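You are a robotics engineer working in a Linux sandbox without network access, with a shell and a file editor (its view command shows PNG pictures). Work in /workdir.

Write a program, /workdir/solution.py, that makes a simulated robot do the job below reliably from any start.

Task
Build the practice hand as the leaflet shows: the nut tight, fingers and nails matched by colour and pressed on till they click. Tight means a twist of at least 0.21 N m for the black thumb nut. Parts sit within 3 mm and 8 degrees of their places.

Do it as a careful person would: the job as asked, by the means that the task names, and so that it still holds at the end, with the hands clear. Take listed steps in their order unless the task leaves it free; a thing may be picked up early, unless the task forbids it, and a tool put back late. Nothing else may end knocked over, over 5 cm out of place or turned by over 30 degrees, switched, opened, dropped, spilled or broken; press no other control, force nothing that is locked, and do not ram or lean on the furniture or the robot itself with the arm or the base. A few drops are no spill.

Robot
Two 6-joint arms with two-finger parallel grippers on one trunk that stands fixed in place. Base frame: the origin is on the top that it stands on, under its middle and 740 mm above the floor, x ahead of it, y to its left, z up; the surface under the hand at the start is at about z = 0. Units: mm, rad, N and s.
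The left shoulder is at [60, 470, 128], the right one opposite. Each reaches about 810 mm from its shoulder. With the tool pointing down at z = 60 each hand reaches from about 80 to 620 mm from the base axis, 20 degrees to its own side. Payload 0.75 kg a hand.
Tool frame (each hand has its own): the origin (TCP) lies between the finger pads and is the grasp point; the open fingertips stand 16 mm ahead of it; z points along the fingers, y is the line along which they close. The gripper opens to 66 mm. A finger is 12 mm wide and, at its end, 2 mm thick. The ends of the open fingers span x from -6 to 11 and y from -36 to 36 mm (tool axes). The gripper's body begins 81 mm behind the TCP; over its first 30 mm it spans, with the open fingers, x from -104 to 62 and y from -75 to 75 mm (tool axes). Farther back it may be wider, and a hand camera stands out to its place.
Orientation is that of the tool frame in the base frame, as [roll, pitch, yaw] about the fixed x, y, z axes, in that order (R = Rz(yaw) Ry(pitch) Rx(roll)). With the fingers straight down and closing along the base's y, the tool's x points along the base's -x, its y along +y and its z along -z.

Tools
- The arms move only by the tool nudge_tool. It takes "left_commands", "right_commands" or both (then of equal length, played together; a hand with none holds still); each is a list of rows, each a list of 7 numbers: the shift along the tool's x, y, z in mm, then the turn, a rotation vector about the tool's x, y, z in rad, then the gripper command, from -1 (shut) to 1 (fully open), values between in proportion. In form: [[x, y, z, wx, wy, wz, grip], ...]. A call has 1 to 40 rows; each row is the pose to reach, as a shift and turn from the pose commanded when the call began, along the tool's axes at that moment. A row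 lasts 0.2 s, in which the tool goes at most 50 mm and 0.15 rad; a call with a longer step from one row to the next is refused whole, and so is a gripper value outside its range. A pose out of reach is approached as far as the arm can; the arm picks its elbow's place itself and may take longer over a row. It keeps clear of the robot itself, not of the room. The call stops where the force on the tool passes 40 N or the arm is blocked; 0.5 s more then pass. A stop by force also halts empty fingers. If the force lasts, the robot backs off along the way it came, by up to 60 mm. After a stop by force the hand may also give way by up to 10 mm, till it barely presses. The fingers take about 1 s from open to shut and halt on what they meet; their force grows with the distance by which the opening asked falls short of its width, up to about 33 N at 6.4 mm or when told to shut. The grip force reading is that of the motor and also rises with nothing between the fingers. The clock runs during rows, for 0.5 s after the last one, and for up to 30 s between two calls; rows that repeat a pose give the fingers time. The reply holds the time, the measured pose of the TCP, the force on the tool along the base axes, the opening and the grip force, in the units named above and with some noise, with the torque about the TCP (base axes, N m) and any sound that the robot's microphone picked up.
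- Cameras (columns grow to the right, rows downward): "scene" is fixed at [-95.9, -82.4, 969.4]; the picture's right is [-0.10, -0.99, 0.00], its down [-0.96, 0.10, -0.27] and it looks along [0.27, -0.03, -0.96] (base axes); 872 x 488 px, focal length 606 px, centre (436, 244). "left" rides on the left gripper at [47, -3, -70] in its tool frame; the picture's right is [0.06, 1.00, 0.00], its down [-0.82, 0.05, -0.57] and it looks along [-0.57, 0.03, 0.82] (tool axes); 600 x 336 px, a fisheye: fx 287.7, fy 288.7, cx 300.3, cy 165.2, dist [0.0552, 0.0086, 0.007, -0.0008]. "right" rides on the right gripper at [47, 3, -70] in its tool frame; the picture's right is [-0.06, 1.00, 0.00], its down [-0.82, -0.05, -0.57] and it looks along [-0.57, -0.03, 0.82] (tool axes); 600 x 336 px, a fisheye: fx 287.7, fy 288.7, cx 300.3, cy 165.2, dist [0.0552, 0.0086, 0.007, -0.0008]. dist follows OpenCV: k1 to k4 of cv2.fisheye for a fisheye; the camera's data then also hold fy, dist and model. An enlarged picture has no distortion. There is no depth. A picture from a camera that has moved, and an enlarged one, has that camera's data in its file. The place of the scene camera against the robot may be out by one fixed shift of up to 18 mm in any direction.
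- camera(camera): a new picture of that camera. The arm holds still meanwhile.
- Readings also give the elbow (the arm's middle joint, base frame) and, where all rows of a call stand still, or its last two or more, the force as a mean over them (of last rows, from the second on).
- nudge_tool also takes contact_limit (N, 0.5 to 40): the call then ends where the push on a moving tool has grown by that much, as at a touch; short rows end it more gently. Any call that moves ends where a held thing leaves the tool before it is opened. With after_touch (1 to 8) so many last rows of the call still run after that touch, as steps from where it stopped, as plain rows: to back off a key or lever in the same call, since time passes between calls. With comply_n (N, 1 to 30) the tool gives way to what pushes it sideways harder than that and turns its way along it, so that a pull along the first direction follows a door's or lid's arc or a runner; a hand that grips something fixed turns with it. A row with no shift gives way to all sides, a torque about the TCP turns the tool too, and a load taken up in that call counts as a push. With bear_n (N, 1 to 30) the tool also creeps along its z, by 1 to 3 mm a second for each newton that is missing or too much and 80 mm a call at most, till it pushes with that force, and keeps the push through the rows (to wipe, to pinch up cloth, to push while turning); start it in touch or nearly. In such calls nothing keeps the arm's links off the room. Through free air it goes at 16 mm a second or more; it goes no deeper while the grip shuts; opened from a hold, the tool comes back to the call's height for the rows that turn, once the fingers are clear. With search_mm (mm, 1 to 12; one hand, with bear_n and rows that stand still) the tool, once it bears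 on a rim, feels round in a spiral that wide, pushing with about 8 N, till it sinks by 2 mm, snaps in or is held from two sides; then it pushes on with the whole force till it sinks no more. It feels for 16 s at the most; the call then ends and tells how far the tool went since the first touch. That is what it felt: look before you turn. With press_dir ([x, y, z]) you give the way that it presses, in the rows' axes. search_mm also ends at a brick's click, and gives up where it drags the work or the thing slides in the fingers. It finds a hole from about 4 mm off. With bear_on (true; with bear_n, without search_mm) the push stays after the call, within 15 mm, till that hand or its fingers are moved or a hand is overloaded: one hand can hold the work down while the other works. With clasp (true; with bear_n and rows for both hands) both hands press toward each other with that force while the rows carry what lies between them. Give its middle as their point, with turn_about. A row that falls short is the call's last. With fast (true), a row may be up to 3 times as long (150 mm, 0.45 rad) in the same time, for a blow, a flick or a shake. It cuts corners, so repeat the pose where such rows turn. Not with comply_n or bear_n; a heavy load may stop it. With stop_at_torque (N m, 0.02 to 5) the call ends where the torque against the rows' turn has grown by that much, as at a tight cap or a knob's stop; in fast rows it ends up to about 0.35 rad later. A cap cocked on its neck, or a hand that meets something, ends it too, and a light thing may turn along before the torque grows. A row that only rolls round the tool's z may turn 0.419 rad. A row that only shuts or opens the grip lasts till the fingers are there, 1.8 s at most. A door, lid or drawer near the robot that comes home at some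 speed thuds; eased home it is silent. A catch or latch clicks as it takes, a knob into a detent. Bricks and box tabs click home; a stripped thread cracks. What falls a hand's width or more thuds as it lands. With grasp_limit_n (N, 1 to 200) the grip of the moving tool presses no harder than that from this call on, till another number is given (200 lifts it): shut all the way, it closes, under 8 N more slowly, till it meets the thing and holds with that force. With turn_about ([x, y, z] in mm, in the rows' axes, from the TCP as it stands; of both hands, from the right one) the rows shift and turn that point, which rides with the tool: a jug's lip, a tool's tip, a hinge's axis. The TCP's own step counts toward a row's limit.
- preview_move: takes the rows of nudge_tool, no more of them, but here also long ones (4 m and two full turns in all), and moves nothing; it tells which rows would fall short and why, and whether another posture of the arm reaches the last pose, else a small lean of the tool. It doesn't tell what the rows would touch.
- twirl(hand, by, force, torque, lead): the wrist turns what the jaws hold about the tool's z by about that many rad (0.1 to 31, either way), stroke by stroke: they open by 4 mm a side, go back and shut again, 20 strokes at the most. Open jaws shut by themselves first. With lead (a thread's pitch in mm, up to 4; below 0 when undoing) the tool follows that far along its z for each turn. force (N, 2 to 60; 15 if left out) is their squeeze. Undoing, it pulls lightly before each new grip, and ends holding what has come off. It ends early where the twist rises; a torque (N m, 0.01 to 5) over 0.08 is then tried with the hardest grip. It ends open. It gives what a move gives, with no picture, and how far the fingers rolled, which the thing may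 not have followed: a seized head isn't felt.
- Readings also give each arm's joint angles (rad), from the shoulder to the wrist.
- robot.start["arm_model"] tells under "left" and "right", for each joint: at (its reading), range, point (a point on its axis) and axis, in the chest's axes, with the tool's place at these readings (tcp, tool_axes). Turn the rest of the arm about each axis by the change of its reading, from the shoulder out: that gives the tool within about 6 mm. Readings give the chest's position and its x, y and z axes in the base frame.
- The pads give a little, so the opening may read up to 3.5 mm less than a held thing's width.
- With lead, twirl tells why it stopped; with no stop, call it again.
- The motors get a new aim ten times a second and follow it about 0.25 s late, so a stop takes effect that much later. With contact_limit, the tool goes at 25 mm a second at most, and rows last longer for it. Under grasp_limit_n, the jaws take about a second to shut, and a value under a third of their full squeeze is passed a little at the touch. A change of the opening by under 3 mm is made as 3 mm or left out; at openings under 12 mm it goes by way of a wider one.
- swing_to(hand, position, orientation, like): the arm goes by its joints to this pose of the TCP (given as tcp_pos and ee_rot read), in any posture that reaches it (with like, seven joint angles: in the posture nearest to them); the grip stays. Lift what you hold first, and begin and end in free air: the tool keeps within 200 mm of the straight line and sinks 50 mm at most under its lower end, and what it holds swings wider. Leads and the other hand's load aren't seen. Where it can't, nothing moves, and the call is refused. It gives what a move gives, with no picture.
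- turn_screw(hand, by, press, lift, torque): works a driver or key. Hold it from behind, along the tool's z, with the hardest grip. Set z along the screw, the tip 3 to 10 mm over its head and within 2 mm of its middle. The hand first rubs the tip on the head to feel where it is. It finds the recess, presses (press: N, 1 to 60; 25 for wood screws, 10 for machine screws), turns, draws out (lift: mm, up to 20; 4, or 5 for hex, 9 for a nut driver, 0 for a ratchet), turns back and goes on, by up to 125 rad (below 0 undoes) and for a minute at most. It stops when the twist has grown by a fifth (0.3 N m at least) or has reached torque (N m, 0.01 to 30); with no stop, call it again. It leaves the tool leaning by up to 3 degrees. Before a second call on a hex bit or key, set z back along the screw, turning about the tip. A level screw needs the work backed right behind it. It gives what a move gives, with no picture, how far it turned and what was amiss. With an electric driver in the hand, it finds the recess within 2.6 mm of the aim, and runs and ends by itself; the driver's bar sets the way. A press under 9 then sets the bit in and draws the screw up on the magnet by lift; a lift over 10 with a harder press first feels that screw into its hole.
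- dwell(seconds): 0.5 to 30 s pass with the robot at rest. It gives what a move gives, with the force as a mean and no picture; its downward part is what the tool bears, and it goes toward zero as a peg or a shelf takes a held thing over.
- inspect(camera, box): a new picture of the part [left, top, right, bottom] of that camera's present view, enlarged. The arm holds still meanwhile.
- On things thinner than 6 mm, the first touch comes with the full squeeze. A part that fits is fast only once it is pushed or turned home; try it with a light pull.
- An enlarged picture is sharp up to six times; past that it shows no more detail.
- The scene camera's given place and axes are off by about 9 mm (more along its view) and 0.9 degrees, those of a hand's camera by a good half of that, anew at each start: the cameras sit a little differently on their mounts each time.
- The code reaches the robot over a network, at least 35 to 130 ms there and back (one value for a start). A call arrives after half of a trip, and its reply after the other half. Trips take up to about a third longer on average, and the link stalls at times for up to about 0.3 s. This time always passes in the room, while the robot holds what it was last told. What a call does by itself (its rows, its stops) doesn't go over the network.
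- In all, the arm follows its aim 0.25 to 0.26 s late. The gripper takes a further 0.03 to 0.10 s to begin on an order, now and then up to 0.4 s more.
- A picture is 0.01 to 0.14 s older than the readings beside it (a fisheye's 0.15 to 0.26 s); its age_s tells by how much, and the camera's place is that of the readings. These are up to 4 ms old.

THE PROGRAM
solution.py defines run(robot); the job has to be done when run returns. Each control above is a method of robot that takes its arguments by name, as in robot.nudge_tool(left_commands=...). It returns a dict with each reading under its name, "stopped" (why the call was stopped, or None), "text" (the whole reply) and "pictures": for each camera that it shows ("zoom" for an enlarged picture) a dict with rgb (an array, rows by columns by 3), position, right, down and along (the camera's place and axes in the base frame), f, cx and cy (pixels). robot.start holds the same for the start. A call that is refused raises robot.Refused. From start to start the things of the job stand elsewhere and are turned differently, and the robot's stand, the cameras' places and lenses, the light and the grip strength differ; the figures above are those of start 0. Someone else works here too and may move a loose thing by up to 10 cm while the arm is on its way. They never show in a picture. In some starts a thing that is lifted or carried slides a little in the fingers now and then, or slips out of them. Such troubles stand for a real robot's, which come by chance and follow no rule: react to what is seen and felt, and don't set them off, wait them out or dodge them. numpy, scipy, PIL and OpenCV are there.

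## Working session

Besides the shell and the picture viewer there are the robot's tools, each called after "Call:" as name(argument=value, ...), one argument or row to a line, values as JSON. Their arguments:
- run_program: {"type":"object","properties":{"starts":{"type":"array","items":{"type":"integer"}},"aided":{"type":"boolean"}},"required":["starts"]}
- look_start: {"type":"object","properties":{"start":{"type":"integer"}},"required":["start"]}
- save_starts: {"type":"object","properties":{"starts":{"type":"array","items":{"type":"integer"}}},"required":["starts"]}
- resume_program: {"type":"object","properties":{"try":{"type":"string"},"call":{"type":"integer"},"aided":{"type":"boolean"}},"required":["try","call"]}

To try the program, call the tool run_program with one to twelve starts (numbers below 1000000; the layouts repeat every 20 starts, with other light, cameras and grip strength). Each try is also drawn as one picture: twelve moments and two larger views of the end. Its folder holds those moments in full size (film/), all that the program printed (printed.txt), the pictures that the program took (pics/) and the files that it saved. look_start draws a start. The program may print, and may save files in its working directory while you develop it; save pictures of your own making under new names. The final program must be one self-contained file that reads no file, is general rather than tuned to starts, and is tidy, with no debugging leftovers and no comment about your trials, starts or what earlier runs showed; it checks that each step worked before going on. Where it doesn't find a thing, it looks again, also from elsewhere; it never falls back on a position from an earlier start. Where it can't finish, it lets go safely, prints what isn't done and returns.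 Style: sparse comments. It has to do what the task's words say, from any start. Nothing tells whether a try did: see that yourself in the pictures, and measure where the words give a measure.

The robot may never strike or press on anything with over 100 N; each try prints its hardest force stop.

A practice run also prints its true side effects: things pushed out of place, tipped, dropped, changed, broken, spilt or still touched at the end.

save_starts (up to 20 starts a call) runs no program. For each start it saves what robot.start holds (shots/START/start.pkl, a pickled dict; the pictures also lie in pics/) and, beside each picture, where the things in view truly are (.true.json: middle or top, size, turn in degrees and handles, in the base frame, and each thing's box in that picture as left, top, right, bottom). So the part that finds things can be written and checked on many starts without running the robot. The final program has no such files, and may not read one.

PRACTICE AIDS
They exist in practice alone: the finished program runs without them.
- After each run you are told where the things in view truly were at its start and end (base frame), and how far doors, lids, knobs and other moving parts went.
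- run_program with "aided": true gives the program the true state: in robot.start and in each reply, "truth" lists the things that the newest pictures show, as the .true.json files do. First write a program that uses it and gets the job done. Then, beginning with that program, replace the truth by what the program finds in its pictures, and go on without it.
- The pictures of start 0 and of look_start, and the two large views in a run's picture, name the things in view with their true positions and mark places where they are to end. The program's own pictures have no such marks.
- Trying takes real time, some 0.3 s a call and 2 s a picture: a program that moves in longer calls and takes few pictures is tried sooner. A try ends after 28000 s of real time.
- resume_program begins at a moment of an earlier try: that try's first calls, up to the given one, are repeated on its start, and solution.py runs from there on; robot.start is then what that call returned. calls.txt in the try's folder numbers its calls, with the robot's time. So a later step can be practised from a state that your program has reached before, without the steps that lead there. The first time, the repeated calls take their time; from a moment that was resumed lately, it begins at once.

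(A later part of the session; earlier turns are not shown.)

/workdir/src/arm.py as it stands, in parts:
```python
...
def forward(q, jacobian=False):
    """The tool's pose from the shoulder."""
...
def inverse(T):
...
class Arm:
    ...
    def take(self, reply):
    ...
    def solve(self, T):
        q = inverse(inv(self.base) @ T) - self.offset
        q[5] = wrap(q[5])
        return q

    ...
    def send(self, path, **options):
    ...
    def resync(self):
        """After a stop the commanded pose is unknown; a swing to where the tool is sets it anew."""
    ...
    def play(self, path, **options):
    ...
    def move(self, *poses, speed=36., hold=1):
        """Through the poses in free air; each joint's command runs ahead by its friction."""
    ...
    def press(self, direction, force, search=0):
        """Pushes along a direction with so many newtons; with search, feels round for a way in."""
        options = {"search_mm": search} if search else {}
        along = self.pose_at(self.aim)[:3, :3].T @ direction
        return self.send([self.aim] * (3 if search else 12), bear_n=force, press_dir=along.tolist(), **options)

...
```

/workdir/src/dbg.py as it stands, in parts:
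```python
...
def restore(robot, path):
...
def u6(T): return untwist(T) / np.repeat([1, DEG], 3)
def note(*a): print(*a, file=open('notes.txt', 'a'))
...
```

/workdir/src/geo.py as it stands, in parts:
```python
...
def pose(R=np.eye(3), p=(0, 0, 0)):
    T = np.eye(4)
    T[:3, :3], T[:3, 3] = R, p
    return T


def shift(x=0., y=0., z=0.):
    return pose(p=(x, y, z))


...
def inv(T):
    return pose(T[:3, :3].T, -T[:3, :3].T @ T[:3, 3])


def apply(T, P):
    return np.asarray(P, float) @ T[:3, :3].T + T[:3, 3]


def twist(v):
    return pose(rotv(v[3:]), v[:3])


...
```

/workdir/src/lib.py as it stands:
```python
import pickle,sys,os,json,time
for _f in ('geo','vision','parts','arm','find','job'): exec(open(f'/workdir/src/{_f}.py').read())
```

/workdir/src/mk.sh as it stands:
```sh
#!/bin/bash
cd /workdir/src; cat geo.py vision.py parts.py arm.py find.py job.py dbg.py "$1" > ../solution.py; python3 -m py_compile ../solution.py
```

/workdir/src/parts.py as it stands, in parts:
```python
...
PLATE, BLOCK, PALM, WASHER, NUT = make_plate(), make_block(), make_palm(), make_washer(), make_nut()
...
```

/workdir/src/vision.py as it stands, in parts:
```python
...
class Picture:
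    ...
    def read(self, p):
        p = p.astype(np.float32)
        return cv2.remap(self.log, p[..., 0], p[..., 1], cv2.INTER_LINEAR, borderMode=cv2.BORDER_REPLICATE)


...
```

View /workdir/v/a.png

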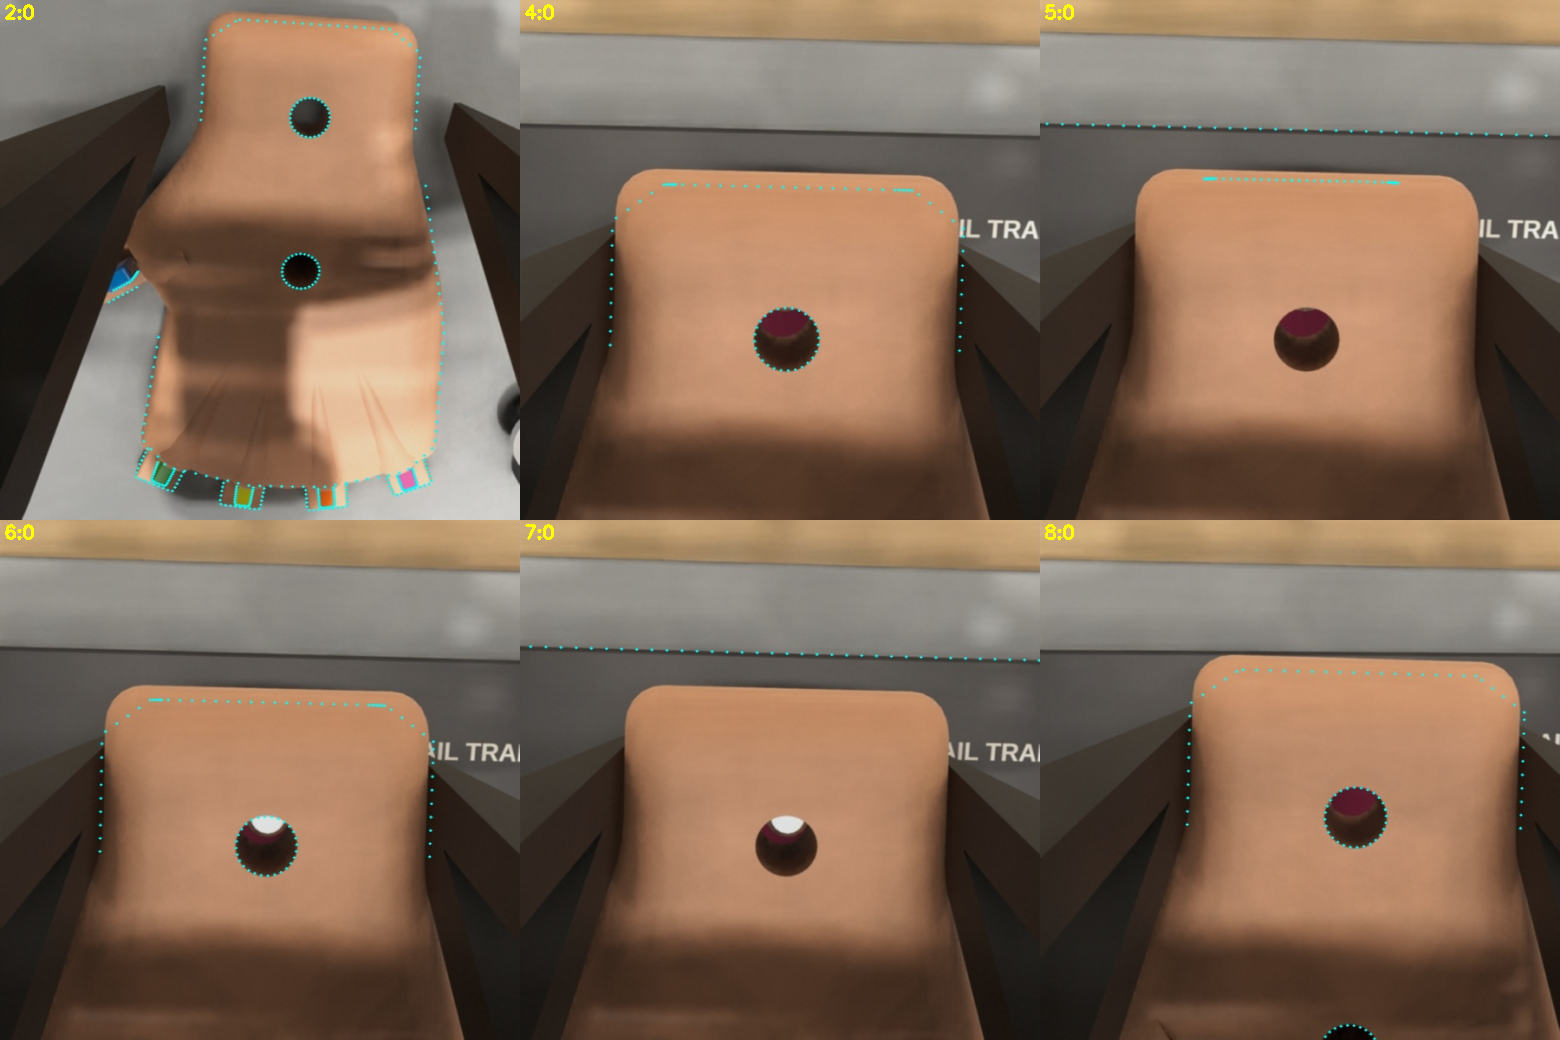

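```bash
cd /workdir; cat > dev/trace.py <<'E'
import sys,pickle
exec(open('/workdir/src/lib.py').read())
np.set_printoptions(precision=1, suppress=True, linewidth=220)
run,st,side,a,b=sys.argv[1:6]; a=int(a); b=int(b)
L=pickle.load(open(f'/workdir/runs/{run}/log.pkl','rb')); S=pickle.load(open(st,'rb'))
sh=shift(60,470 if side=='left' else -470,128)
aim=forward(S['arms'][side]['aim'])
def Q(r): return inverse(inv(sh)@pose(Rot.from_euler('xyz',r[side+'_ee_rot']).as_matrix(),r[side+'_tcp_pos']))
for i,(n,k,r) in enumerate(L):
    if n=='nudge_tool' and side+'_commands' in k:
        aim=aim@twist(np.array(k[side+'_commands'][-1][:6]))
    if n=='swing_to': aim=inv(sh)@pose(Rot.from_euler('xyz',k['orientation']).as_matrix(),k['position'])
    if a<=i<=b and n!='inspect':
        q=Q(r); print(i,n[:5],len(k.get(side+'_commands',[])),'aim',(inverse(aim)*1000).round(1),'lag',(inverse(aim)-q)*1000,'p',np.array(r[side+'_tcp_pos']),'F',np.array(r[side+'_force']), 'j',(np.abs(np.delete(r[side+'_joint angles'],2))-np.abs(q))*1000)
E
python3 dev/trace.py 012_start9 runs/009_start9/st_block.pkl left 1 31
```

```text
1 nudge 3 aim [-1269.1   588.6  1074.3   330.4  1284.2  1697.6] lag [ -3.5 -42.3 -15.7   0.6   3.6  -1.6] p [284.9 -37.4 102.2] F [ 1.5 -3.6 -4.4] j [-0.6  1.1 -0.9  2.2 -1.6 -1.2]
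2 nudge 1 aim [-1269.    577.9  1025.7   321.2  1343.   1727.3] lag [ -3.  -38.7 -29.8   3.1  13.3   4.5] p [282.9 -36.2 119.4] F [-0.8  3.4 -7.5] j [ 1.   1.4 -1.4  0.9 -1.7  0.2]
3 nudge 19 aim [-1008.2    71.8  2013.    409.1   843.2  1759.1] lag [ 0.4 -1.6  1.3 -0.7 -6.9  2.2] p [318.6 171.8  90.3] F [ 2.2 -2.2  5.3] j [-1.6  3.6 -2.7 -1.7 -2.1  2.1]
5 nudge 4 aim [-1031.8   157.2  2109.2   504.8   695.6  1609.3] lag [ -4.6   0.2   1.2   8.3  -2.  -11. ] p [310.1 174.5  38.1] F [ 2.4 -2.2  6.1] j [ 0.8  2.  -1.   4.5 -1.6 -4.3]
7 nudge 4 aim [-1012.9   196.8  2111.7   538.3   662.5  1578.4] lag [ 0.4  2.9 -1.4  4.4  1.4 -6.9] p [316.7 176.4  25. ] F [ 0.6 -3.1  5.4] j [-1.3  1.  -1.1  0.1 -1.2  1.7]
8 nudge 10 aim [-1020.    197.1  2112.8   534.4   665.9  1584.7] lag [-0.5 -0.7 -1.6 -4.5 -1.5  4.2] p [314.8 176.9  23.3] F [ 0.1 -0.3  4.5] j [-0.5  3.1 -0.4  0.  -0.4 -0.5]
9 nudge 10 aim [-1015.9   193.5  2109.9   525.5   663.   1595.7] lag [-2.   0.1 -0.8 -1.3  0.1  1.9] p [316.2 175.6  25.5] F [ 0.7 -1.9  5.9] j [ 0.1  1.6 -0.7  2.3 -1.9 -1.8]
10 nudge 3 aim [-1015.9   193.5  2109.9   525.5   663.   1595.7] lag [ -2.4  -0.2   0.2 -14.1   2.5  -7.8] p [318.  175.2  26.3] F [ 4.2 -2.3  7.1] j [ 0.5  1.3 -1.8  1.4 -0.5 -1.6]
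11 nudge 5 aim [-1015.5   110.4  2067.8   483.3   727.8  1668.6] lag [ -3.1 -33.9 -18.    4.4   5.5  -3.7] p [316.4 174.6  47.8] F [  0.1   2.2 -10.2] j [-0.3  2.7 -1.8  1.1 -1.2  1.7]
13 nudge 4 aim [-1012.7   -19.5  1952.1   377.1   940.9  1831.4] lag [ -0.3 -34.  -20.7  -6.7   7.2   6.6] p [316.2 173.5 121.3] F [ 0.5  0.8 -9.3] j [-0.4  2.5 -2.7  0.2  0.3  1.2]
14 nudge 19 aim [-1231.8   659.1  1014.2   340.3  1301.   1786.6] lag [-2.3 -7.4 -3.9  4.3 -0.3 -5.3] p [308.3 -39.2 105.8] F [ 1.2 -4.6  4.2] j [-0.5  1.6 -2.1  1.  -1.2  0.1]
18 nudge 3 aim [-1227.9   658.6  1040.4   347.9  1270.4  1774.6] lag [ 1.3 -9.2 -6.4  1.7  0.6  0.9] p [309.6 -38.5  97.1] F [ 1.3 -6.4  4.5] j [-0.1  4.2 -4.8 -0.2  1.2  1.3]
22 nudge 10 aim [-1229.6   658.   1045.3   345.8  1274.7  1774.9] lag [ -4.  -10.7  -0.9   9.1   3.3  -6. ] p [309.7 -37.9  96.1] F [ 4.  -8.6  2.9] j [-0.6  3.3 -2.2  2.4  0.7 -0.9]
23 nudge 10 aim [-1230.6   654.7  1039.3   350.6  1277.3  1774.4] lag [ -2.1 -15.2 -10.4   5.2   8.2   1.6] p [309.6 -37.8  94.9] F [ 3.2 -7.8  2.1] j [ 0.5  2.1 -0.7  0.6 -2.1  0.2]
24 nudge 10 aim [-1229.2   651.6  1032.7   347.9  1280.8  1779.7] lag [ -1.  -17.3  -9.7   3.8   3.3  -3. ] p [309.7 -37.8  97.6] F [-1.6  7.1 -2.6] j [ 0.8  1.1 -0.4  1.9 -1.5  1.3]
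25 nudge 10 aim [-1228.1   649.1  1031.2   346.1  1278.3  1778.1] lag [ -4.2 -18.8  -7.7   8.5   2.2  -1.3] p [311.1 -38.1  98.9] F [  4.9 -12.2   3. ] j [-0.9  2.1 -1.9  1.4  1.9  0.6]
26 nudge 10 aim [-1229.9   647.4  1032.1   348.8  1276.9  1778.8] lag [ -4.2 -15.6 -13.4   6.3   3.8  -2.9] p [310.7 -37.6  99.9] F [-4.6 16.5 -3.9] j [-0.7  2.  -1.5 -0.5  0.9  0.3]
27 nudge 5 aim [-1230.8   655.2  1044.2   350.5  1257.1  1767.7] lag [-3.  -9.1 -4.   2.  -0.8 -3.9] p [311.2 -40.1  99.1] F [ 1.9 -6.3  4.9] j [ 1.3  2.7 -1.2  2.5 -0.9  0.3]
28 nudge 10 aim [-1227.3   669.3  1073.6   348.2  1227.3  1754.7] lag [  2.1  11.2  11.2  -9.9 -10.   -5.1] p [311.9 -41.1  99.1] F [  2.3 -12.1  19.2] j [-0.4  1.9 -1.4  1.8 -0.3 -0.8]
29 nudge 15 aim [-1225.6   698.3  1107.1   341.8  1193.6  1741.7] lag [  5.1  53.   16.5 -27.1 -10.5  -5.6] p [312.4 -41.5  98.7] F [  0.4 -10.5  37. ] j [-0.7  0.7  0.4  1.1 -1.1 -0.3]
30 nudge 22 aim [-1223.1   753.9  1135.2   330.4  1159.9  1724.6] lag [  6.8 112.7  38.8 -40.1 -37.8 -20.6] p [312.9 -41.3  99.4] F [-1.8  3.5  0. ] j [ 0.   2.8 -2.5  1.5 -0.7  1.8]
31 nudge 12 aim [-1223.1   753.9  1135.2   330.4  1159.9  1724.6] lag [  8.3 113.1  34.2 -48.6 -16.9 -15.9] p [314.  -44.3  99.4] F [  3.3 -12.1  12.8] j [ 0.5  1.2 -1.   1.  -0.8  1.4]
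```

```bash
cd /workdir/src; cat > t_palm2.py <<'E'
def test(robot):
    job = restore(robot, '/workdir/runs/012_start9/st_hover.pkl'); arm = job.left
    held, home = pickle.load(open('/workdir/runs/012_start9/held.pkl','rb'))
    at = lambda z, x=0, y=0: job.at[PLATE] @ shift(x, y, z) @ home @ inv(held)
    st = lambda t: print(t, u6(inv(job.at[PLATE]) @ arm.tool @ held @ inv(home)), arm.force, arm.reply['t'])
    for x, y in ((0,0),(2,0),(0,2),(-2,0),(0,-2)):
        arm.slack = np.array([[-2.5, -38, -16, -3, -4, -4], [2.5, -4, 1, 3, 8, 4]]) / 1000
        arm.move(at(65)); arm.resync(); arm.move(at(65, x, y)); arm.move(at(44, x, y), speed=5); st('hover')
        arm.press([0,0,-1], 8, 4); st('searched')
        arm.move(shift(z=45) @ arm.tool, speed=6); st('up')
E
./mk.sh t_palm2.py
```

```text
(no output)
```

Call:
resume_program(
  try="012_start9",
  call=120,
)

```text
start 9: the program ran to its end; ended at 279 s after 29 calls; force stops 2, the hardest at 40 N; side effects: ph palm is still touched; picture: runs/013_start9/film.png
truly, at the start (base frame, mm): black trainer plate middle [231.0, -41.0, 44.0], turned -90.0 degrees; pink wrist block middle [110.0, 251.0, 18.0], turned -155.0 degrees; practice palm middle [275.0, 179.0, 19.0], turned -90.0 degrees; wrist washer middle [233.0, 94.0, 17.0], turned -90.0 degrees; black thumb nut middle [163.0, 93.0, 16.0], turned -90.0 degrees; practice thumb middle [287.0, -198.0, 16.0], turned 58.0 degrees; index finger middle [131.0, -207.0, 16.0], turned 24.0 degrees; middle finger middle [340.0, -211.0, 16.0], turned 8.0 degrees; ring finger middle [183.0, -209.0, 16.0], turned -8.0 degrees; little finger middle [235.0, -200.0, 16.0], turned -24.0 degrees; blue false nail middle [185.0, -304.0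, 22.0], turned 58.0 degrees; green false nail middle [339.0, -302.0, 22.0], turned 24.0 degrees; yellow false nail middle [235.0, -302.0, 22.0], turned 8.0 degrees; orange false nail middle [288.0, -301.0, 22.0], turned -8.0 degrees; pink false nail middle [133.0, -304.0, 22.0], turned -24.0 degrees; teal face towel middle [375.0, 419.0, 22.0], its own corners [[468.0, 492.0, 5.0], [379.0, 391.0, 3.0], [439.0, 387.0, 14.0], [277.0, 532.0, 3.0]], 24% lying open
truly, at the end (base frame, mm): black trainer plate middle [230.0, -39.0, 44.0], turned -89.0 degrees; pink wrist block middle [297.0, -38.0, 28.0], turned 92.0 degrees; practice palm middle [264.0, -29.0, 103.0], turned -90.0 degrees; wrist washer middle [233.0, 94.0, 17.0], turned -90.0 degrees; black thumb nut middle [163.0, 93.0, 16.0], turned -90.0 degrees; practice thumb middle [287.0, -198.0, 16.0], turned 58.0 degrees; index finger middle [132.0, -207.0, 16.0], turned 24.0 degrees; middle finger middle [340.0, -211.0, 16.0], turned 8.0 degrees; ring finger middle [183.0, -209.0, 16.0], turned -8.0 degrees; little finger middle [235.0, -200.0, 16.0], turned -24.0 degrees; blue false nail middle [185.0, -304.0, 22.0], turned 58.0 degrees; green false nail middle [339.0, -302.0, 22.0], turned 24.0 degrees; yellow false nail middle [235.0, -302.0, 22.0], turned 8.0 degrees; orange false nail middle [288.0, -302.0, 22.0], turned -8.0 degrees; pink false nail middle [133.0, -304.0, 22.0], turned -24.0 degrees; hand parts board middle [234.0, -41.0, 11.0], turned -90.0 degrees
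5 nudge_tool stops so far: 1, the hardest at 40 N
hover [-0.01  2.78 43.35 -0.18 -0.04  0.16] [-1.6  5.3 -2.2] 215.1
STOP 16 nudge_tool stopped in row 3 (left hand): the force on the tool passed its limit at 40 N (the readings are from after the stop); the commanded pose is now the measured one
  # 16 nudge_tool the left tool went since the first touch: [-1.2, 3.2, 0.5] / stops so far: 2, the hardest at 40 N / stopped in row 3 (left hand): the force on the tool passed its limit at 40 N (the readings are from after the stop); the commanded pose is now the measured one
searched [ 0.25  0.87  1.46 -2.15 -1.82  0.7 ] [ 0.43 -0.49  8.88] 227.1
  # 17 nudge_tool stops so far: 2, the hardest at 40 N
up [-0.14  1.39 36.39 -1.74 -1.61  0.39] [ 3.  -5.  -6.8] 230.3
  # 18 nudge_tool stops so far: 2, the hardest at 40 N
  # 19 swing_to stops so far: 2, the hardest at 40 N
  # 20 nudge_tool stops so far: 2, the hardest at 40 N
  # 21 nudge_tool stops so far: 2, the hardest at 40 N
hover [-3.9  -0.14 43.81 -0.08  0.49 -0.13] [  5.3 -14.2   1.1] 235.5
STOP 22 nudge_tool stopped in row 3 (left hand): it sank and bears again, or is held from two sides; the commanded pose is now the measured one
  # 22 nudge_tool the left tool went since the first touch: [2.2, 3.6, -41.3] / stops so far: 2, the hardest at 40 N / stopped in row 3 (left hand): it sank and bears again, or is held from two sides; the commanded pose is now the measured one
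searched [ 0.34  1.4   1.54 -1.68 -0.77 -0.22] [ 0.54 -3.65  9.68] 249.6
  # 23 nudge_tool stops so far: 2, the hardest at 40 N
up [ 0.17  3.22 43.82 -0.81 -0.29  0.04] [-0.4  1.6 -9.8] 252.8
  # 24 nudge_tool stops so far: 2, the hardest at 40 N
  # 25 swing_to stops so far: 2, the hardest at 40 N
  # 26 nudge_tool stops so far: 2, the hardest at 40 N
  # 27 nudge_tool stops so far: 2, the hardest at 40 N
hover [ 0.15 -2.09 43.87 -0.09  0.13  0.31] [ 1.  -4.   3.8] 257.8
STOP 28 nudge_tool stopped in row 3 (left hand): it sank and bears again, or is held from two sides; the commanded pose is now the measured one
  # 28 nudge_tool the left tool went since the first touch: [-1.2, 5.5, -25.6] / stops so far: 2, the hardest at 40 N / stopped in row 3 (left hand): it sank and bears again, or is held from two sides; the commanded pose is now the measured one
searched [ 0.24  1.91 17.33 -0.88 -0.36 -0.74] [ 0.07 -1.81 11.19] 276.0
  # 29 nudge_tool stops so far: 2, the hardest at 40 N
up [-0.28  3.26 53.28  0.14  0.25 -0.43] [ 1.8 -5.1 -6.6] 279.2
```

```bash
cd /workdir; cut -c1-260 runs/013_start9/printed.txt | grep -v '^  # [0-9]* [a-z_]* stops so far: [0-9]*, the hardest at [0-9]* N$' | head -20; cat runs/013_start9/calls.txt | head -50 | tail -32
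```

```text
hover [ 0.21  0.02 44.23 -0.17 -0.15  0.03] [ 3.9 -9.6  1.8] 179.7
STOP 4 nudge_tool stopped in row 3 (left hand): the force on the tool passed its limit at 40 N (the readings are from after the stop); the commanded pose is now the measured one
  # 4 nudge_tool the left tool went since the first touch: [0.2, -0.3, -0.1] / stops so far: 1, the hardest at 40 N / stopped in row 3 (left hand): the force on the tool passed its limit at 40 N (the readings are from after the stop); the commanded pose is now
searched [ 1.39 -1.24 23.1  -0.9  -1.04 -0.38] [-1.2   3.2   9.08] 188.6
up [ 0.95  1.85 58.51  0.13 -0.7  -0.22] [-0.9  1.8 -9.2] 191.8
hover [ 3.23 -0.77 42.87  0.21 -0.25  0.11] [  4.5 -14.   11.5] 196.6
STOP 10 nudge_tool stopped in row 3 (left hand): it sank and bears again, or is held from two sides; the commanded pose is now the measured one
  # 10 nudge_tool the left tool went since the first touch: [-3.6, 1.2, -41.6] / stops so far: 1, the hardest at 40 N / stopped in row 3 (left hand): it sank and bears again, or is held from two sides; the commanded pose is now the measured one
searched [ 0.47 -0.94  1.55 -1.22 -1.31  0.02] [ 3.76 -9.22  8.66] 206.7
up [ 0.61  0.36 39.21 -0.66 -1.01  0.23] [ 4.3 -7.8 -6.4] 209.9
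hover [-0.01  2.78 43.35 -0.18 -0.04  0.16] [-1.6  5.3 -2.2] 215.1
STOP 16 nudge_tool stopped in row 3 (left hand): the force on the tool passed its limit at 40 N (the readings are from after the stop); the commanded pose is now the measured one
  # 16 nudge_tool the left tool went since the first touch: [-1.2, 3.2, 0.5] / stops so far: 2, the hardest at 40 N / stopped in row 3 (left hand): the force on the tool passed its limit at 40 N (the readings are from after the stop); the commanded pose is now
searched [ 0.25  0.87  1.46 -2.15 -1.82  0.7 ] [ 0.43 -0.49  8.88] 227.1
up [-0.14  1.39 36.39 -1.74 -1.61  0.39] [ 3.  -5.  -6.8] 230.3
hover [-3.9  -0.14 43.81 -0.08  0.49 -0.13] [  5.3 -14.2   1.1] 235.5
STOP 22 nudge_tool stopped in row 3 (left hand): it sank and bears again, or is held from two sides; the commanded pose is now the measured one
  # 22 nudge_tool the left tool went since the first touch: [2.2, 3.6, -41.3] / stops so far: 2, the hardest at 40 N / stopped in row 3 (left hand): it sank and bears again, or is held from two sides; the commanded pose is now the measured one
searched [ 0.34  1.4   1.54 -1.68 -0.77 -0.22] [ 0.54 -3.65  9.68] 249.6
up [ 0.17  3.22 43.82 -0.81 -0.29  0.04] [-0.4  1.6 -9.8] 252.8
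19 44.2 s nudge_tool
20 45.8 s nudge_tool
21 50.0 s nudge_tool
22 50.1 s inspect
23 50.4 s inspect
24 54.4 s nudge_tool
25 54.5 s inspect
26 60.8 s nudge_tool
27 60.9 s inspect
28 69.7 s nudge_tool
29 70.9 s nudge_tool
30 71.0 s inspect
31 76.0 s nudge_tool
32 76.1 s inspect
33 76.2 s inspect
34 76.3 s inspect
35 76.4 s inspect
36 76.5 s inspect
37 76.7 s inspect
38 76.8 s inspect
39 76.9 s inspect
40 79.4 s nudge_tool
41 84.4 s nudge_tool
42 84.5 s inspect
43 86.0 s nudge_tool
44 86.1 s inspect
45 87.6 s nudge_tool
46 88.5 s nudge_tool
47 90.7 s nudge_tool
48 92.3 s nudge_tool
49 92.3 s inspect
50 93.8 s nudge_tool
```

View /workdir/runs/013_start9/film.png

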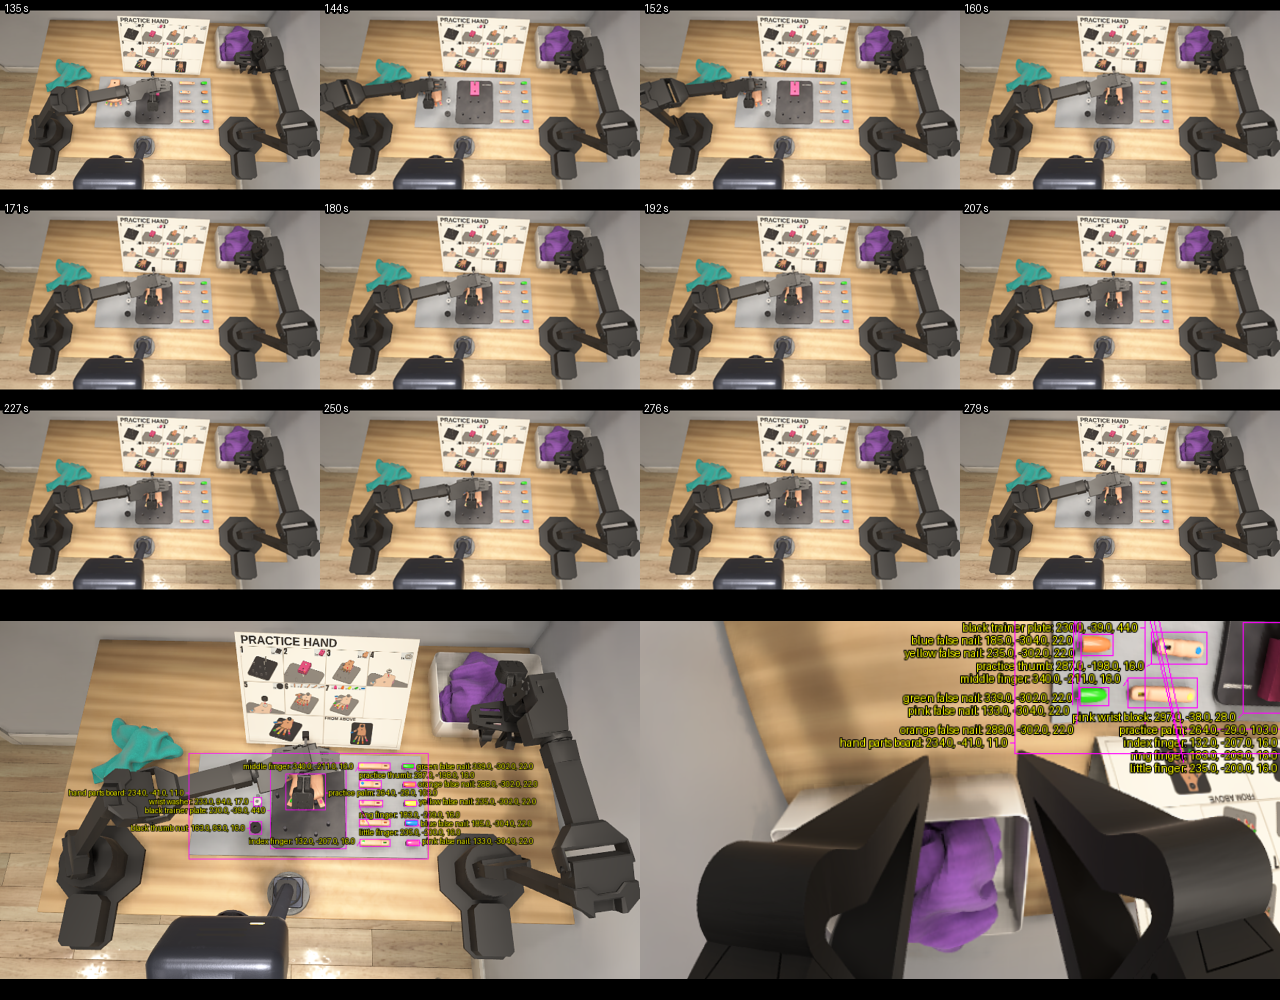

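```bash
cd /workdir/src; cat > t_id2.py <<'E'
def test(robot):
    job = restore(robot, '/workdir/runs/012_start9/st_hover.pkl'); arm = job.left
    held, home = pickle.load(open('/workdir/runs/012_start9/held.pkl','rb'))
    at = lambda z, x=0, y=0: job.at[PLATE] @ shift(x, y, z) @ home @ inv(held)
    point = apply(held @ inv(home), (0,0,38))
    out = []
    for x, y in ((0,0),(5,-3),(-4,6)):
      for prof, bias in (((24,24,17,12,8,5,3,2,1,0,0), .012), ((24,24,21,18,15,12,9,6,3,0,0), .012), ((24,24,21,18,15,12,9,6,3,0,0), 0)):
        T = at(62, x, y); lag = np.array([-2, -9, -5, 3, -2, 0]) / 1000; off = np.zeros(3); s = ''
        for k in range(6):
            arm.send([arm.solve(shift(*(off + [0,0,z])) @ T) + lag + [bias * (z / 24), -.03 * (z==24), 0,0,0,0] for z in prof])
            miss = apply(arm.tool, point) - apply(T, point); s += str(miss)
            off0 = off; off = off - miss * (1 if k == 0 else .6)
        note(s); s = '   on:'
        for z in (-3,-6,-9,-12):
            arm.send([arm.solve(shift(*(off0 + [0,0,z])) @ T) + lag] * 2); s += str(apply(arm.tool, point) - apply(T, point))
        note(s)
E
./mk.sh t_id2.py
```

```text
(no output)
```

Call:
resume_program(
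  try="012_start9",
  call=120,
)

```text
start 9: the program crashed; ended at 176 s after 1 calls; force stops 0; side effects: ph palm is still touched; picture: runs/014_start9/film.png
truly, at the start (base frame, mm): black trainer plate middle [231.0, -41.0, 44.0], turned -90.0 degrees; pink wrist block middle [110.0, 251.0, 18.0], turned -155.0 degrees; practice palm middle [275.0, 179.0, 19.0], turned -90.0 degrees; wrist washer middle [233.0, 94.0, 17.0], turned -90.0 degrees; black thumb nut middle [163.0, 93.0, 16.0], turned -90.0 degrees; practice thumb middle [287.0, -198.0, 16.0], turned 58.0 degrees; index finger middle [131.0, -207.0, 16.0], turned 24.0 degrees; middle finger middle [340.0, -211.0, 16.0], turned 8.0 degrees; ring finger middle [183.0, -209.0, 16.0], turned -8.0 degrees; little finger middle [235.0, -200.0, 16.0], turned -24.0 degrees; blue false nail middle [185.0, -304.0, 22.0], turned 58.0 degrees; green false nail middle [339.0, -302.0, 22.0], turned 24.0 degrees; yellow false nail middle [235.0, -302.0, 22.0], turned 8.0 degrees; orange false nail middle [288.0, -301.0, 22.0], turned -8.0 degrees; pink false nail middle [133.0, -304.0, 22.0], turned -24.0 degrees; teal face towel middle [375.0, 419.0, 22.0], its own corners [[468.0, 492.0, 5.0], [379.0, 391.0, 3.0], [439.0, 387.0, 14.0], [277.0, 532.0, 3.0]], 24% lying open
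truly, at the end (base frame, mm): black trainer plate middle [231.0, -41.0, 44.0], turned -89.0 degrees; pink wrist block middle [298.0, -40.0, 28.0], turned 91.0 degrees; practice palm middle [265.0, -31.0, 92.0], turned -90.0 degrees; wrist washer middle [233.0, 94.0, 17.0], turned -90.0 degrees; black thumb nut middle [163.0, 93.0, 16.0], turned -90.0 degrees; practice thumb middle [287.0, -198.0, 16.0], turned 58.0 degrees; index finger middle [132.0, -207.0, 16.0], turned 24.0 degrees; middle finger middle [340.0, -210.0, 16.0], turned 8.0 degrees; ring finger middle [183.0, -209.0, 16.0], turned -8.0 degrees; little finger middle [235.0, -200.0, 16.0], turned -24.0 degrees; blue false nail middle [185.0, -304.0, 22.0], turned 58.0 degrees; green false nail middle [339.0, -302.0, 22.0], turned 24.0 degrees; yellow false nail middle [235.0, -302.0, 22.0], turned 8.0 degrees; orange false nail middle [288.0, -301.0, 22.0], turned -8.0 degrees; pink false nail middle [133.0, -304.0, 22.0], turned -24.0 degrees; hand parts board middle [234.0, -41.0, 11.0], turned -90.0 degrees
REFUSED 1 nudge_tool row 1 steps farther than a row can; nothing moved
Traceback (most recent call last):
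  File "solution.py", line 1150, in run
    try: test(robot)
         ~~~~^^^^^^^
  File "solution.py", line 1162, in test
    arm.send([arm.solve(shift(*(off + [0,0,z])) @ T) + lag + [bias * (z / 24), -.03 * (z==24), 0,0,0,0] for z in prof])
    ~~~~~~~~^^^^^^^^^^^^^^^^^^^^^^^^^^^^^^^^^^^^^^^^^^^^^^^^^^^^^^^^^^^^^^^^^^^^^^^^^^^^^^^^^^^^^^^^^^^^^^^^^^^^^^^^^^^
  File "solution.py", line 646, in send
    reply = self.take(self.robot.nudge_tool(**{self.name + "_commands": rows}, **options))
                      ~~~~~~~~~~~~~~~~~~~~~^^^^^^^^^^^^^^^^^^^^^^^^^^^^^^^^^^^^^^^^^^^^^^
  File "solution.py", line 1087, in call
    try: r = getattr(s.r, name)(**k)
             ~~~~~~~~~~~~~~~~~~^^^^^
Refused: row 1 steps farther than a row can; nothing moved
```

```bash
cd /workdir; cat runs/014_start9/notes.txt
```

```text
cat: runs/014_start9/notes.txt: No such file or directory
```

```bash
cd /workdir/src; sed -i 's/arm.send(\[arm.solve(shift(\*(off + /arm.play([arm.solve(shift(*(off + /' t_id2.py; ./mk.sh t_id2.py
```

```text
(no output)
```

Call:
resume_program(
  try="012_start9",
  call=120,
)

```text
start 9: the program ran to its end; ended at 366 s after 90 calls; force stops 0; side effects: ph palm is still touched; ph palm does not stay where it was left; picture: runs/015_start9/film.png
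truly, at the start (base frame, mm): black trainer plate middle [231.0, -41.0, 44.0], turned -90.0 degrees; pink wrist block middle [110.0, 251.0, 18.0], turned -155.0 degrees; practice palm middle [275.0, 179.0, 19.0], turned -90.0 degrees; wrist washer middle [233.0, 94.0, 17.0], turned -90.0 degrees; black thumb nut middle [163.0, 93.0, 16.0], turned -90.0 degrees; practice thumb middle [287.0, -198.0, 16.0], turned 58.0 degrees; index finger middle [131.0, -207.0, 16.0], turned 24.0 degrees; middle finger middle [340.0, -211.0, 16.0], turned 8.0 degrees; ring finger middle [183.0, -209.0, 16.0], turned -8.0 degrees; little finger middle [235.0, -200.0, 16.0], turned -24.0 degrees; blue false nail middle [185.0, -304.0, 22.0], turned 58.0 degrees; green false nail middle [339.0, -302.0, 22.0], turned 24.0 degrees; yellow false nail middle [235.0, -302.0, 22.0], turned 8.0 degrees; orange false nail middle [288.0, -301.0, 22.0], turned -8.0 degrees; pink false nail middle [133.0, -304.0, 22.0], turned -24.0 degrees; teal face towel middle [375.0, 419.0, 22.0], its own corners [[468.0, 492.0, 5.0], [379.0, 391.0, 3.0], [439.0, 387.0, 14.0], [277.0, 532.0, 3.0]], 24% lying open
truly, at the end (base frame, mm): black trainer plate middle [231.0, -41.0, 44.0], turned -89.0 degrees; pink wrist block middle [298.0, -40.0, 28.0], turned 91.0 degrees; practice palm middle [261.0, -26.0, 95.0], turned -91.0 degrees; wrist washer middle [233.0, 94.0, 17.0], turned -90.0 degrees; black thumb nut middle [163.0, 93.0, 16.0], turned -90.0 degrees; practice thumb middle [287.0, -198.0, 16.0], turned 58.0 degrees; index finger middle [132.0, -207.0, 16.0], turned 24.0 degrees; middle finger middle [340.0, -210.0, 16.0], turned 8.0 degrees; ring finger middle [183.0, -209.0, 16.0],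 turned -8.0 degrees; little finger middle [235.0, -200.0, 16.0], turned -24.0 degrees; blue false nail middle [185.0, -304.0, 22.0], turned 58.0 degrees; green false nail middle [339.0, -302.0, 22.0], turned 24.0 degrees; yellow false nail middle [235.0, -302.0, 22.0], turned 8.0 degrees; orange false nail middle [288.0, -301.0, 22.0], turned -8.0 degrees; pink false nail middle [133.0, -304.0, 22.0], turned -24.0 degrees; hand parts board middle [234.0, -41.0, 11.0], turned -90.0 degrees
```

```bash
cd /workdir; cat runs/015_start9/notes.txt
```

```text
[ 0.47  1.07 -4.49][ 0.01 -1.11  5.29][-0.53  0.11 -1.89][-0.04 -0.07 -1.44][ 0.27 -0.17  1.99][ 0.67 -0.23  0.88]
   on:[-0.23  0.14 -3.71][-0.14 -0.12 -5.64][ -0.76   0.6  -10.83][ -0.62   0.09 -11.13]
[-0.08 -0.46 -2.76][-0.22  0.05  0.36][ 0.42 -0.37 -0.08][ 0.63  1.42 -4.65][ 0.82 -0.08  2.52][0.07 0.4  0.59]
   on:[-0.22  0.59 -3.29][-0.13  0.14 -3.61][-1.2   0.69 -9.08][-0.91 -0.2  -9.72]
[-0.74 -0.65 -4.34][-1.22  0.44 -4.59][-0.42 -0.36  2.59][-0.44  0.64  1.49][ 0.04  0.43 -0.53][ 1.13 -1.    5.06]
   on:[1.1  0.03 0.38][ 1.   -0.64 -1.64][ 0.72  0.03 -6.32][ 0.62 -0.   -8.52]
[-0.64  1.01  0.1 ][ 0.41 -1.03  0.07][ 0.66  0.55 -3.72][ 0.9   0.12 -1.39][-0.97 -1.06 -2.29][-0.04  0.37 -1.31]
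   on:[-0.33 -0.25 -3.14][-0.42  0.14 -6.62][ -0.71   0.09 -10.32][ -0.8    0.34 -13.22]
[-0.03  1.12 -7.69][-1.14 -0.44  1.38][ 0.26 -0.36  2.26][ 0.79 -0.18  1.3 ][ 0.4   1.21 -1.75][-0.73 -0.75 -0.27]
   on:[-1.12 -0.67 -4.84][-0.92 -0.7  -7.15][-0.73 -1.27 -7.47][-0.92 -0.87 -8.66]
[-1.59 -0.47 -5.1 ][0.3 0.1 1. ][ 0.49 -0.14  2.42][-0.68  0.54 -2.12][-0.33  0.21 -1.09][-0.54 -0.2   2.29]
   on:[-0.58  0.11 -1.22][-0.66  0.41 -3.71][-0.65  0.72 -5.78][-0.67  0.4  -8.73]
[0.4  0.12 0.26][ 0.02 -0.04 -0.12][-0.61  0.37 -2.42][-0.63 -0.21  1.06][ 0.43  1.25 -2.16][-0.62 -0.59  1.17]
   on:[-0.62 -0.52 -0.93][-0.91 -0.55 -2.93][-0.9  -0.76 -7.24][ -1.1   -0.32 -10.34]
[-0.57  0.54 -2.63][ 0.56 -0.42  3.07][-0.14  0.29 -2.  ][1.14 0.05 0.24][0.   0.02 1.09][-0.9   0.38 -0.7 ]
   on:[-0.71 -0.78 -1.53][-0.91 -0.43 -4.53][-1.01 -0.08 -7.73][-1.32 -0.65 -9.76]
[-1.41  0.92 -3.  ][-0.54 -0.03  2.64][-0.24 -0.57  2.32][-0.53  0.09 -2.45][-0.42 -0.57 -0.86][ 0.09 -1.05  0.43]
   on:[ 0.05 -0.78 -3.1 ][-0.22 -0.29 -6.66][ 0.07 -0.88 -7.79][ -0.13  -0.51 -10.68]
```

```bash
cd /workdir/src; cat > t_id3.py <<'E'
def swing(self, aim):
    T = self.shoulder @ forward(aim)
    like = np.insert(aim * ([-1, 1, 1, -1, 1, -1] if self.side > 0 else 1), 2, 0)
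    self.take(self.robot.swing_to(hand=self.name, position=T[:3, 3].tolist(), like=like.tolist(), orientation=Rot.from_matrix(T[:3, :3]).as_euler("xyz").tolist()))
    self.aim, self.adrift = aim, False
def test(robot):
    job = restore(robot, '/workdir/runs/012_start9/st_hover.pkl'); arm = job.left
    held, home = pickle.load(open('/workdir/runs/012_start9/held.pkl','rb'))
    at = lambda z, x=0, y=0: job.at[PLATE] @ shift(x, y, z) @ home @ inv(held)
    point = apply(held @ inv(home), (0,0,38))
    for x, y in ((0,0),(5,-3),(-4,6)):
      for rise, bias in ((12, .012), (5, .008)):
        T = at(62, x, y); lag = np.array([-2, -9, -5, 3, -2, 0]) / 1000; off = np.zeros(3); s = ''
        for k in range(6):
            arm.play([arm.solve(shift(*(off + [0,0,rise])) @ T) + lag + [bias, -.035, -.012,0,.01,0]] * 2)
            t0 = arm.reply['t']
            swing(arm, arm.solve(shift(*off) @ T) + lag)
            miss = apply(arm.tool, point) - apply(T, point); s += str(miss)
            off0 = off; off = off - miss * (1 if k == 0 else .6)
        note(s, arm.reply['t'] - t0); s = '   on:'
        for z in (-3,-6,-9,-12):
            swing(arm, arm.solve(shift(*(off0 + [0,0,z])) @ T) + lag); s += str(apply(arm.tool, point) - apply(T, point))
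        note(s); s = '   fine:'
        for d in range(1, 7):
            swing(arm, arm.solve(shift(*(off0 + [-.3*d,0,-12])) @ T) + lag); s += str(apply(arm.tool, point) - apply(T, point))
        note(s)
E
./mk.sh t_id3.py
```

```text
(no output)
```

Call:
resume_program(
  try="012_start9",
  call=120,
)

```text
start 9: the program ran to its end; ended at 291 s after 132 calls; force stops 0; side effects: ph palm is still touched; picture: runs/016_start9/film.png
truly, at the start (base frame, mm): black trainer plate middle [231.0, -41.0, 44.0], turned -90.0 degrees; pink wrist block middle [110.0, 251.0, 18.0], turned -155.0 degrees; practice palm middle [275.0, 179.0, 19.0], turned -90.0 degrees; wrist washer middle [233.0, 94.0, 17.0], turned -90.0 degrees; black thumb nut middle [163.0, 93.0, 16.0], turned -90.0 degrees; practice thumb middle [287.0, -198.0, 16.0], turned 58.0 degrees; index finger middle [131.0, -207.0, 16.0], turned 24.0 degrees; middle finger middle [340.0, -211.0, 16.0], turned 8.0 degrees; ring finger middle [183.0, -209.0, 16.0], turned -8.0 degrees; little finger middle [235.0, -200.0, 16.0], turned -24.0 degrees; blue false nail middle [185.0, -304.0, 22.0], turned 58.0 degrees; green false nail middle [339.0, -302.0, 22.0], turned 24.0 degrees; yellow false nail middle [235.0, -302.0, 22.0], turned 8.0 degrees; orange false nail middle [288.0, -301.0, 22.0], turned -8.0 degrees; pink false nail middle [133.0, -304.0, 22.0], turned -24.0 degrees; teal face towel middle [375.0, 419.0, 22.0], its own corners [[468.0, 492.0, 5.0], [379.0, 391.0, 3.0], [439.0, 387.0, 14.0], [277.0, 532.0, 3.0]], 24% lying open
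truly, at the end (base frame, mm): black trainer plate middle [231.0, -41.0, 44.0], turned -89.0 degrees; pink wrist block middle [298.0, -40.0, 28.0], turned 91.0 degrees; practice palm middle [258.0, -26.0, 97.0], turned -90.0 degrees; wrist washer middle [233.0, 94.0, 17.0], turned -90.0 degrees; black thumb nut middle [163.0, 93.0, 16.0], turned -90.0 degrees; practice thumb middle [287.0, -198.0, 16.0], turned 58.0 degrees; index finger middle [132.0, -207.0, 16.0], turned 24.0 degrees; middle finger middle [340.0, -210.0, 16.0], turned 8.0 degrees; ring finger middle [183.0, -209.0, 16.0], turned -8.0 degrees; little finger middle [235.0, -200.0, 16.0], turned -24.0 degrees; blue false nail middle [185.0, -304.0, 22.0], turned 58.0 degrees; green false nail middle [339.0, -302.0, 22.0], turned 24.0 degrees; yellow false nail middle [235.0, -302.0, 22.0], turned 8.0 degrees; orange false nail middle [288.0, -301.0, 22.0], turned -8.0 degrees; pink false nail middle [133.0, -304.0, 22.0], turned -24.0 degrees; hand parts board middle [234.0, -41.0, 11.0], turned -90.0 degrees
```

```bash
cd /workdir; cat runs/016_start9/notes.txt
```

```text
[ 0.4  -0.21 -0.83][ 0.13 -0.11  0.9 ][-0.04 -0.61  0.15][ 0.52 -0.03  0.58][-0.6   0.29 -0.51][0.14 0.35 0.5 ] 0.8000000000000114
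   on:[ 0.42 -0.64 -1.05][-0.19 -0.6  -5.06][-0.38 -0.4  -7.94][ -0.81  -0.04 -11.06]
   fine:[ -0.91   0.06 -11.46][ -1.11   0.09 -11.74][ -1.11   0.09 -11.94][ -1.21   0.09 -12.24][ -2.09  -0.13 -12.33][ -2.19  -0.04 -12.63]
[ 1.63 -0.14 -0.31][-0.95 -0.13 -0.98][-1.1   0.27 -0.24][ 0.37 -0.38  2.1 ][ 0.72  0.23 -2.22][-0.62 -0.15  0.53] 0.8999999999999773
   on:[-0.81 -0.02 -0.25][-0.82 -0.91 -2.89][-0.96 -1.13 -6.22][-0.96 -1.07 -8.92]
   fine:[-1.46 -0.94 -9.8 ][ -1.39  -0.52 -10.62][ -1.49  -0.42 -10.92][ -2.05   0.11 -12.86][ -2.05   0.11 -13.06][ -2.89  -0.28 -13.28]
[ 0.5  -1.01  2.31][-0.26 -0.13 -2.01][ 0.14  0.86 -1.92][-0.07 -0.37  1.85][-0.14 -0.01  0.07][-0.46  0.22 -1.32] 0.8000000000000114
   on:[-0.84  0.45 -5.22][-0.71 -0.77 -5.84][ -1.14   0.38 -10.62][ -0.75  -0.37 -12.25]
   fine:[ -1.14  -0.   -13.24][ -1.34   0.22 -14.42][ -1.43   0.36 -14.7 ][ -1.53   0.46 -15.  ][ -1.73   0.45 -15.2 ][ -1.83   0.49 -15.39]
[ 0.32 -1.31  2.31][-0.25  0.64 -3.98][ 0.27  0.25 -1.68][-0.27 -0.25  0.38][1.15 0.45 0.28][ 0.36  0.18 -0.7 ] 0.799999999999983
   on:[-1.34  0.35 -4.78][-1.05 -0.45 -6.32][ -1.24  -0.11 -10.03][ -1.63  -0.15 -12.52]
   fine:[ -1.63  -0.15 -12.82][ -1.43   0.28 -13.8 ][ -1.55   0.38 -14.11][ -1.96   0.43 -14.  ][ -2.16   0.32 -14.2 ][ -2.26   0.32 -14.41]
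[-0.1  -0.3  -2.47][ 0.6  -0.37  0.72][0.07 0.05 2.07][ 0.41 -0.02  0.68][0.9  0.25 1.99][-0.77 -0.34 -0.8 ] 0.7999999999999545
   on:[-0.58 -0.7  -2.62][-0.97 -0.28 -4.99][-0.77 -0.22 -8.09][ -0.92  -0.17 -12.19]
   fine:[ -1.01  -0.07 -12.59][ -1.41  -0.06 -12.68][ -2.2   -0.59 -12.98][ -2.3   -0.48 -13.28][ -2.4   -0.48 -13.67][ -2.57   0.03 -14.73]
[ 1.07 -0.55 -1.29][-0.53  0.48 -3.05][ 0.41 -0.01  0.55][-0.03 -0.28  2.03][-0.42 -0.18 -0.88][-0.93 -0.39  1.45] 0.8000000000000114
   on:[-1.32 -0.53 -0.84][-1.13 -0.77 -2.97][-1.21 -0.9  -5.08][-1.33 -0.47 -9.87]
   fine:[ -1.33  -0.38 -10.17][ -1.52  -0.15 -11.04][ -1.62  -0.06 -11.45][ -1.61   0.28 -11.42][ -1.71   0.28 -11.72][ -2.8   -0.34 -12.01]
```

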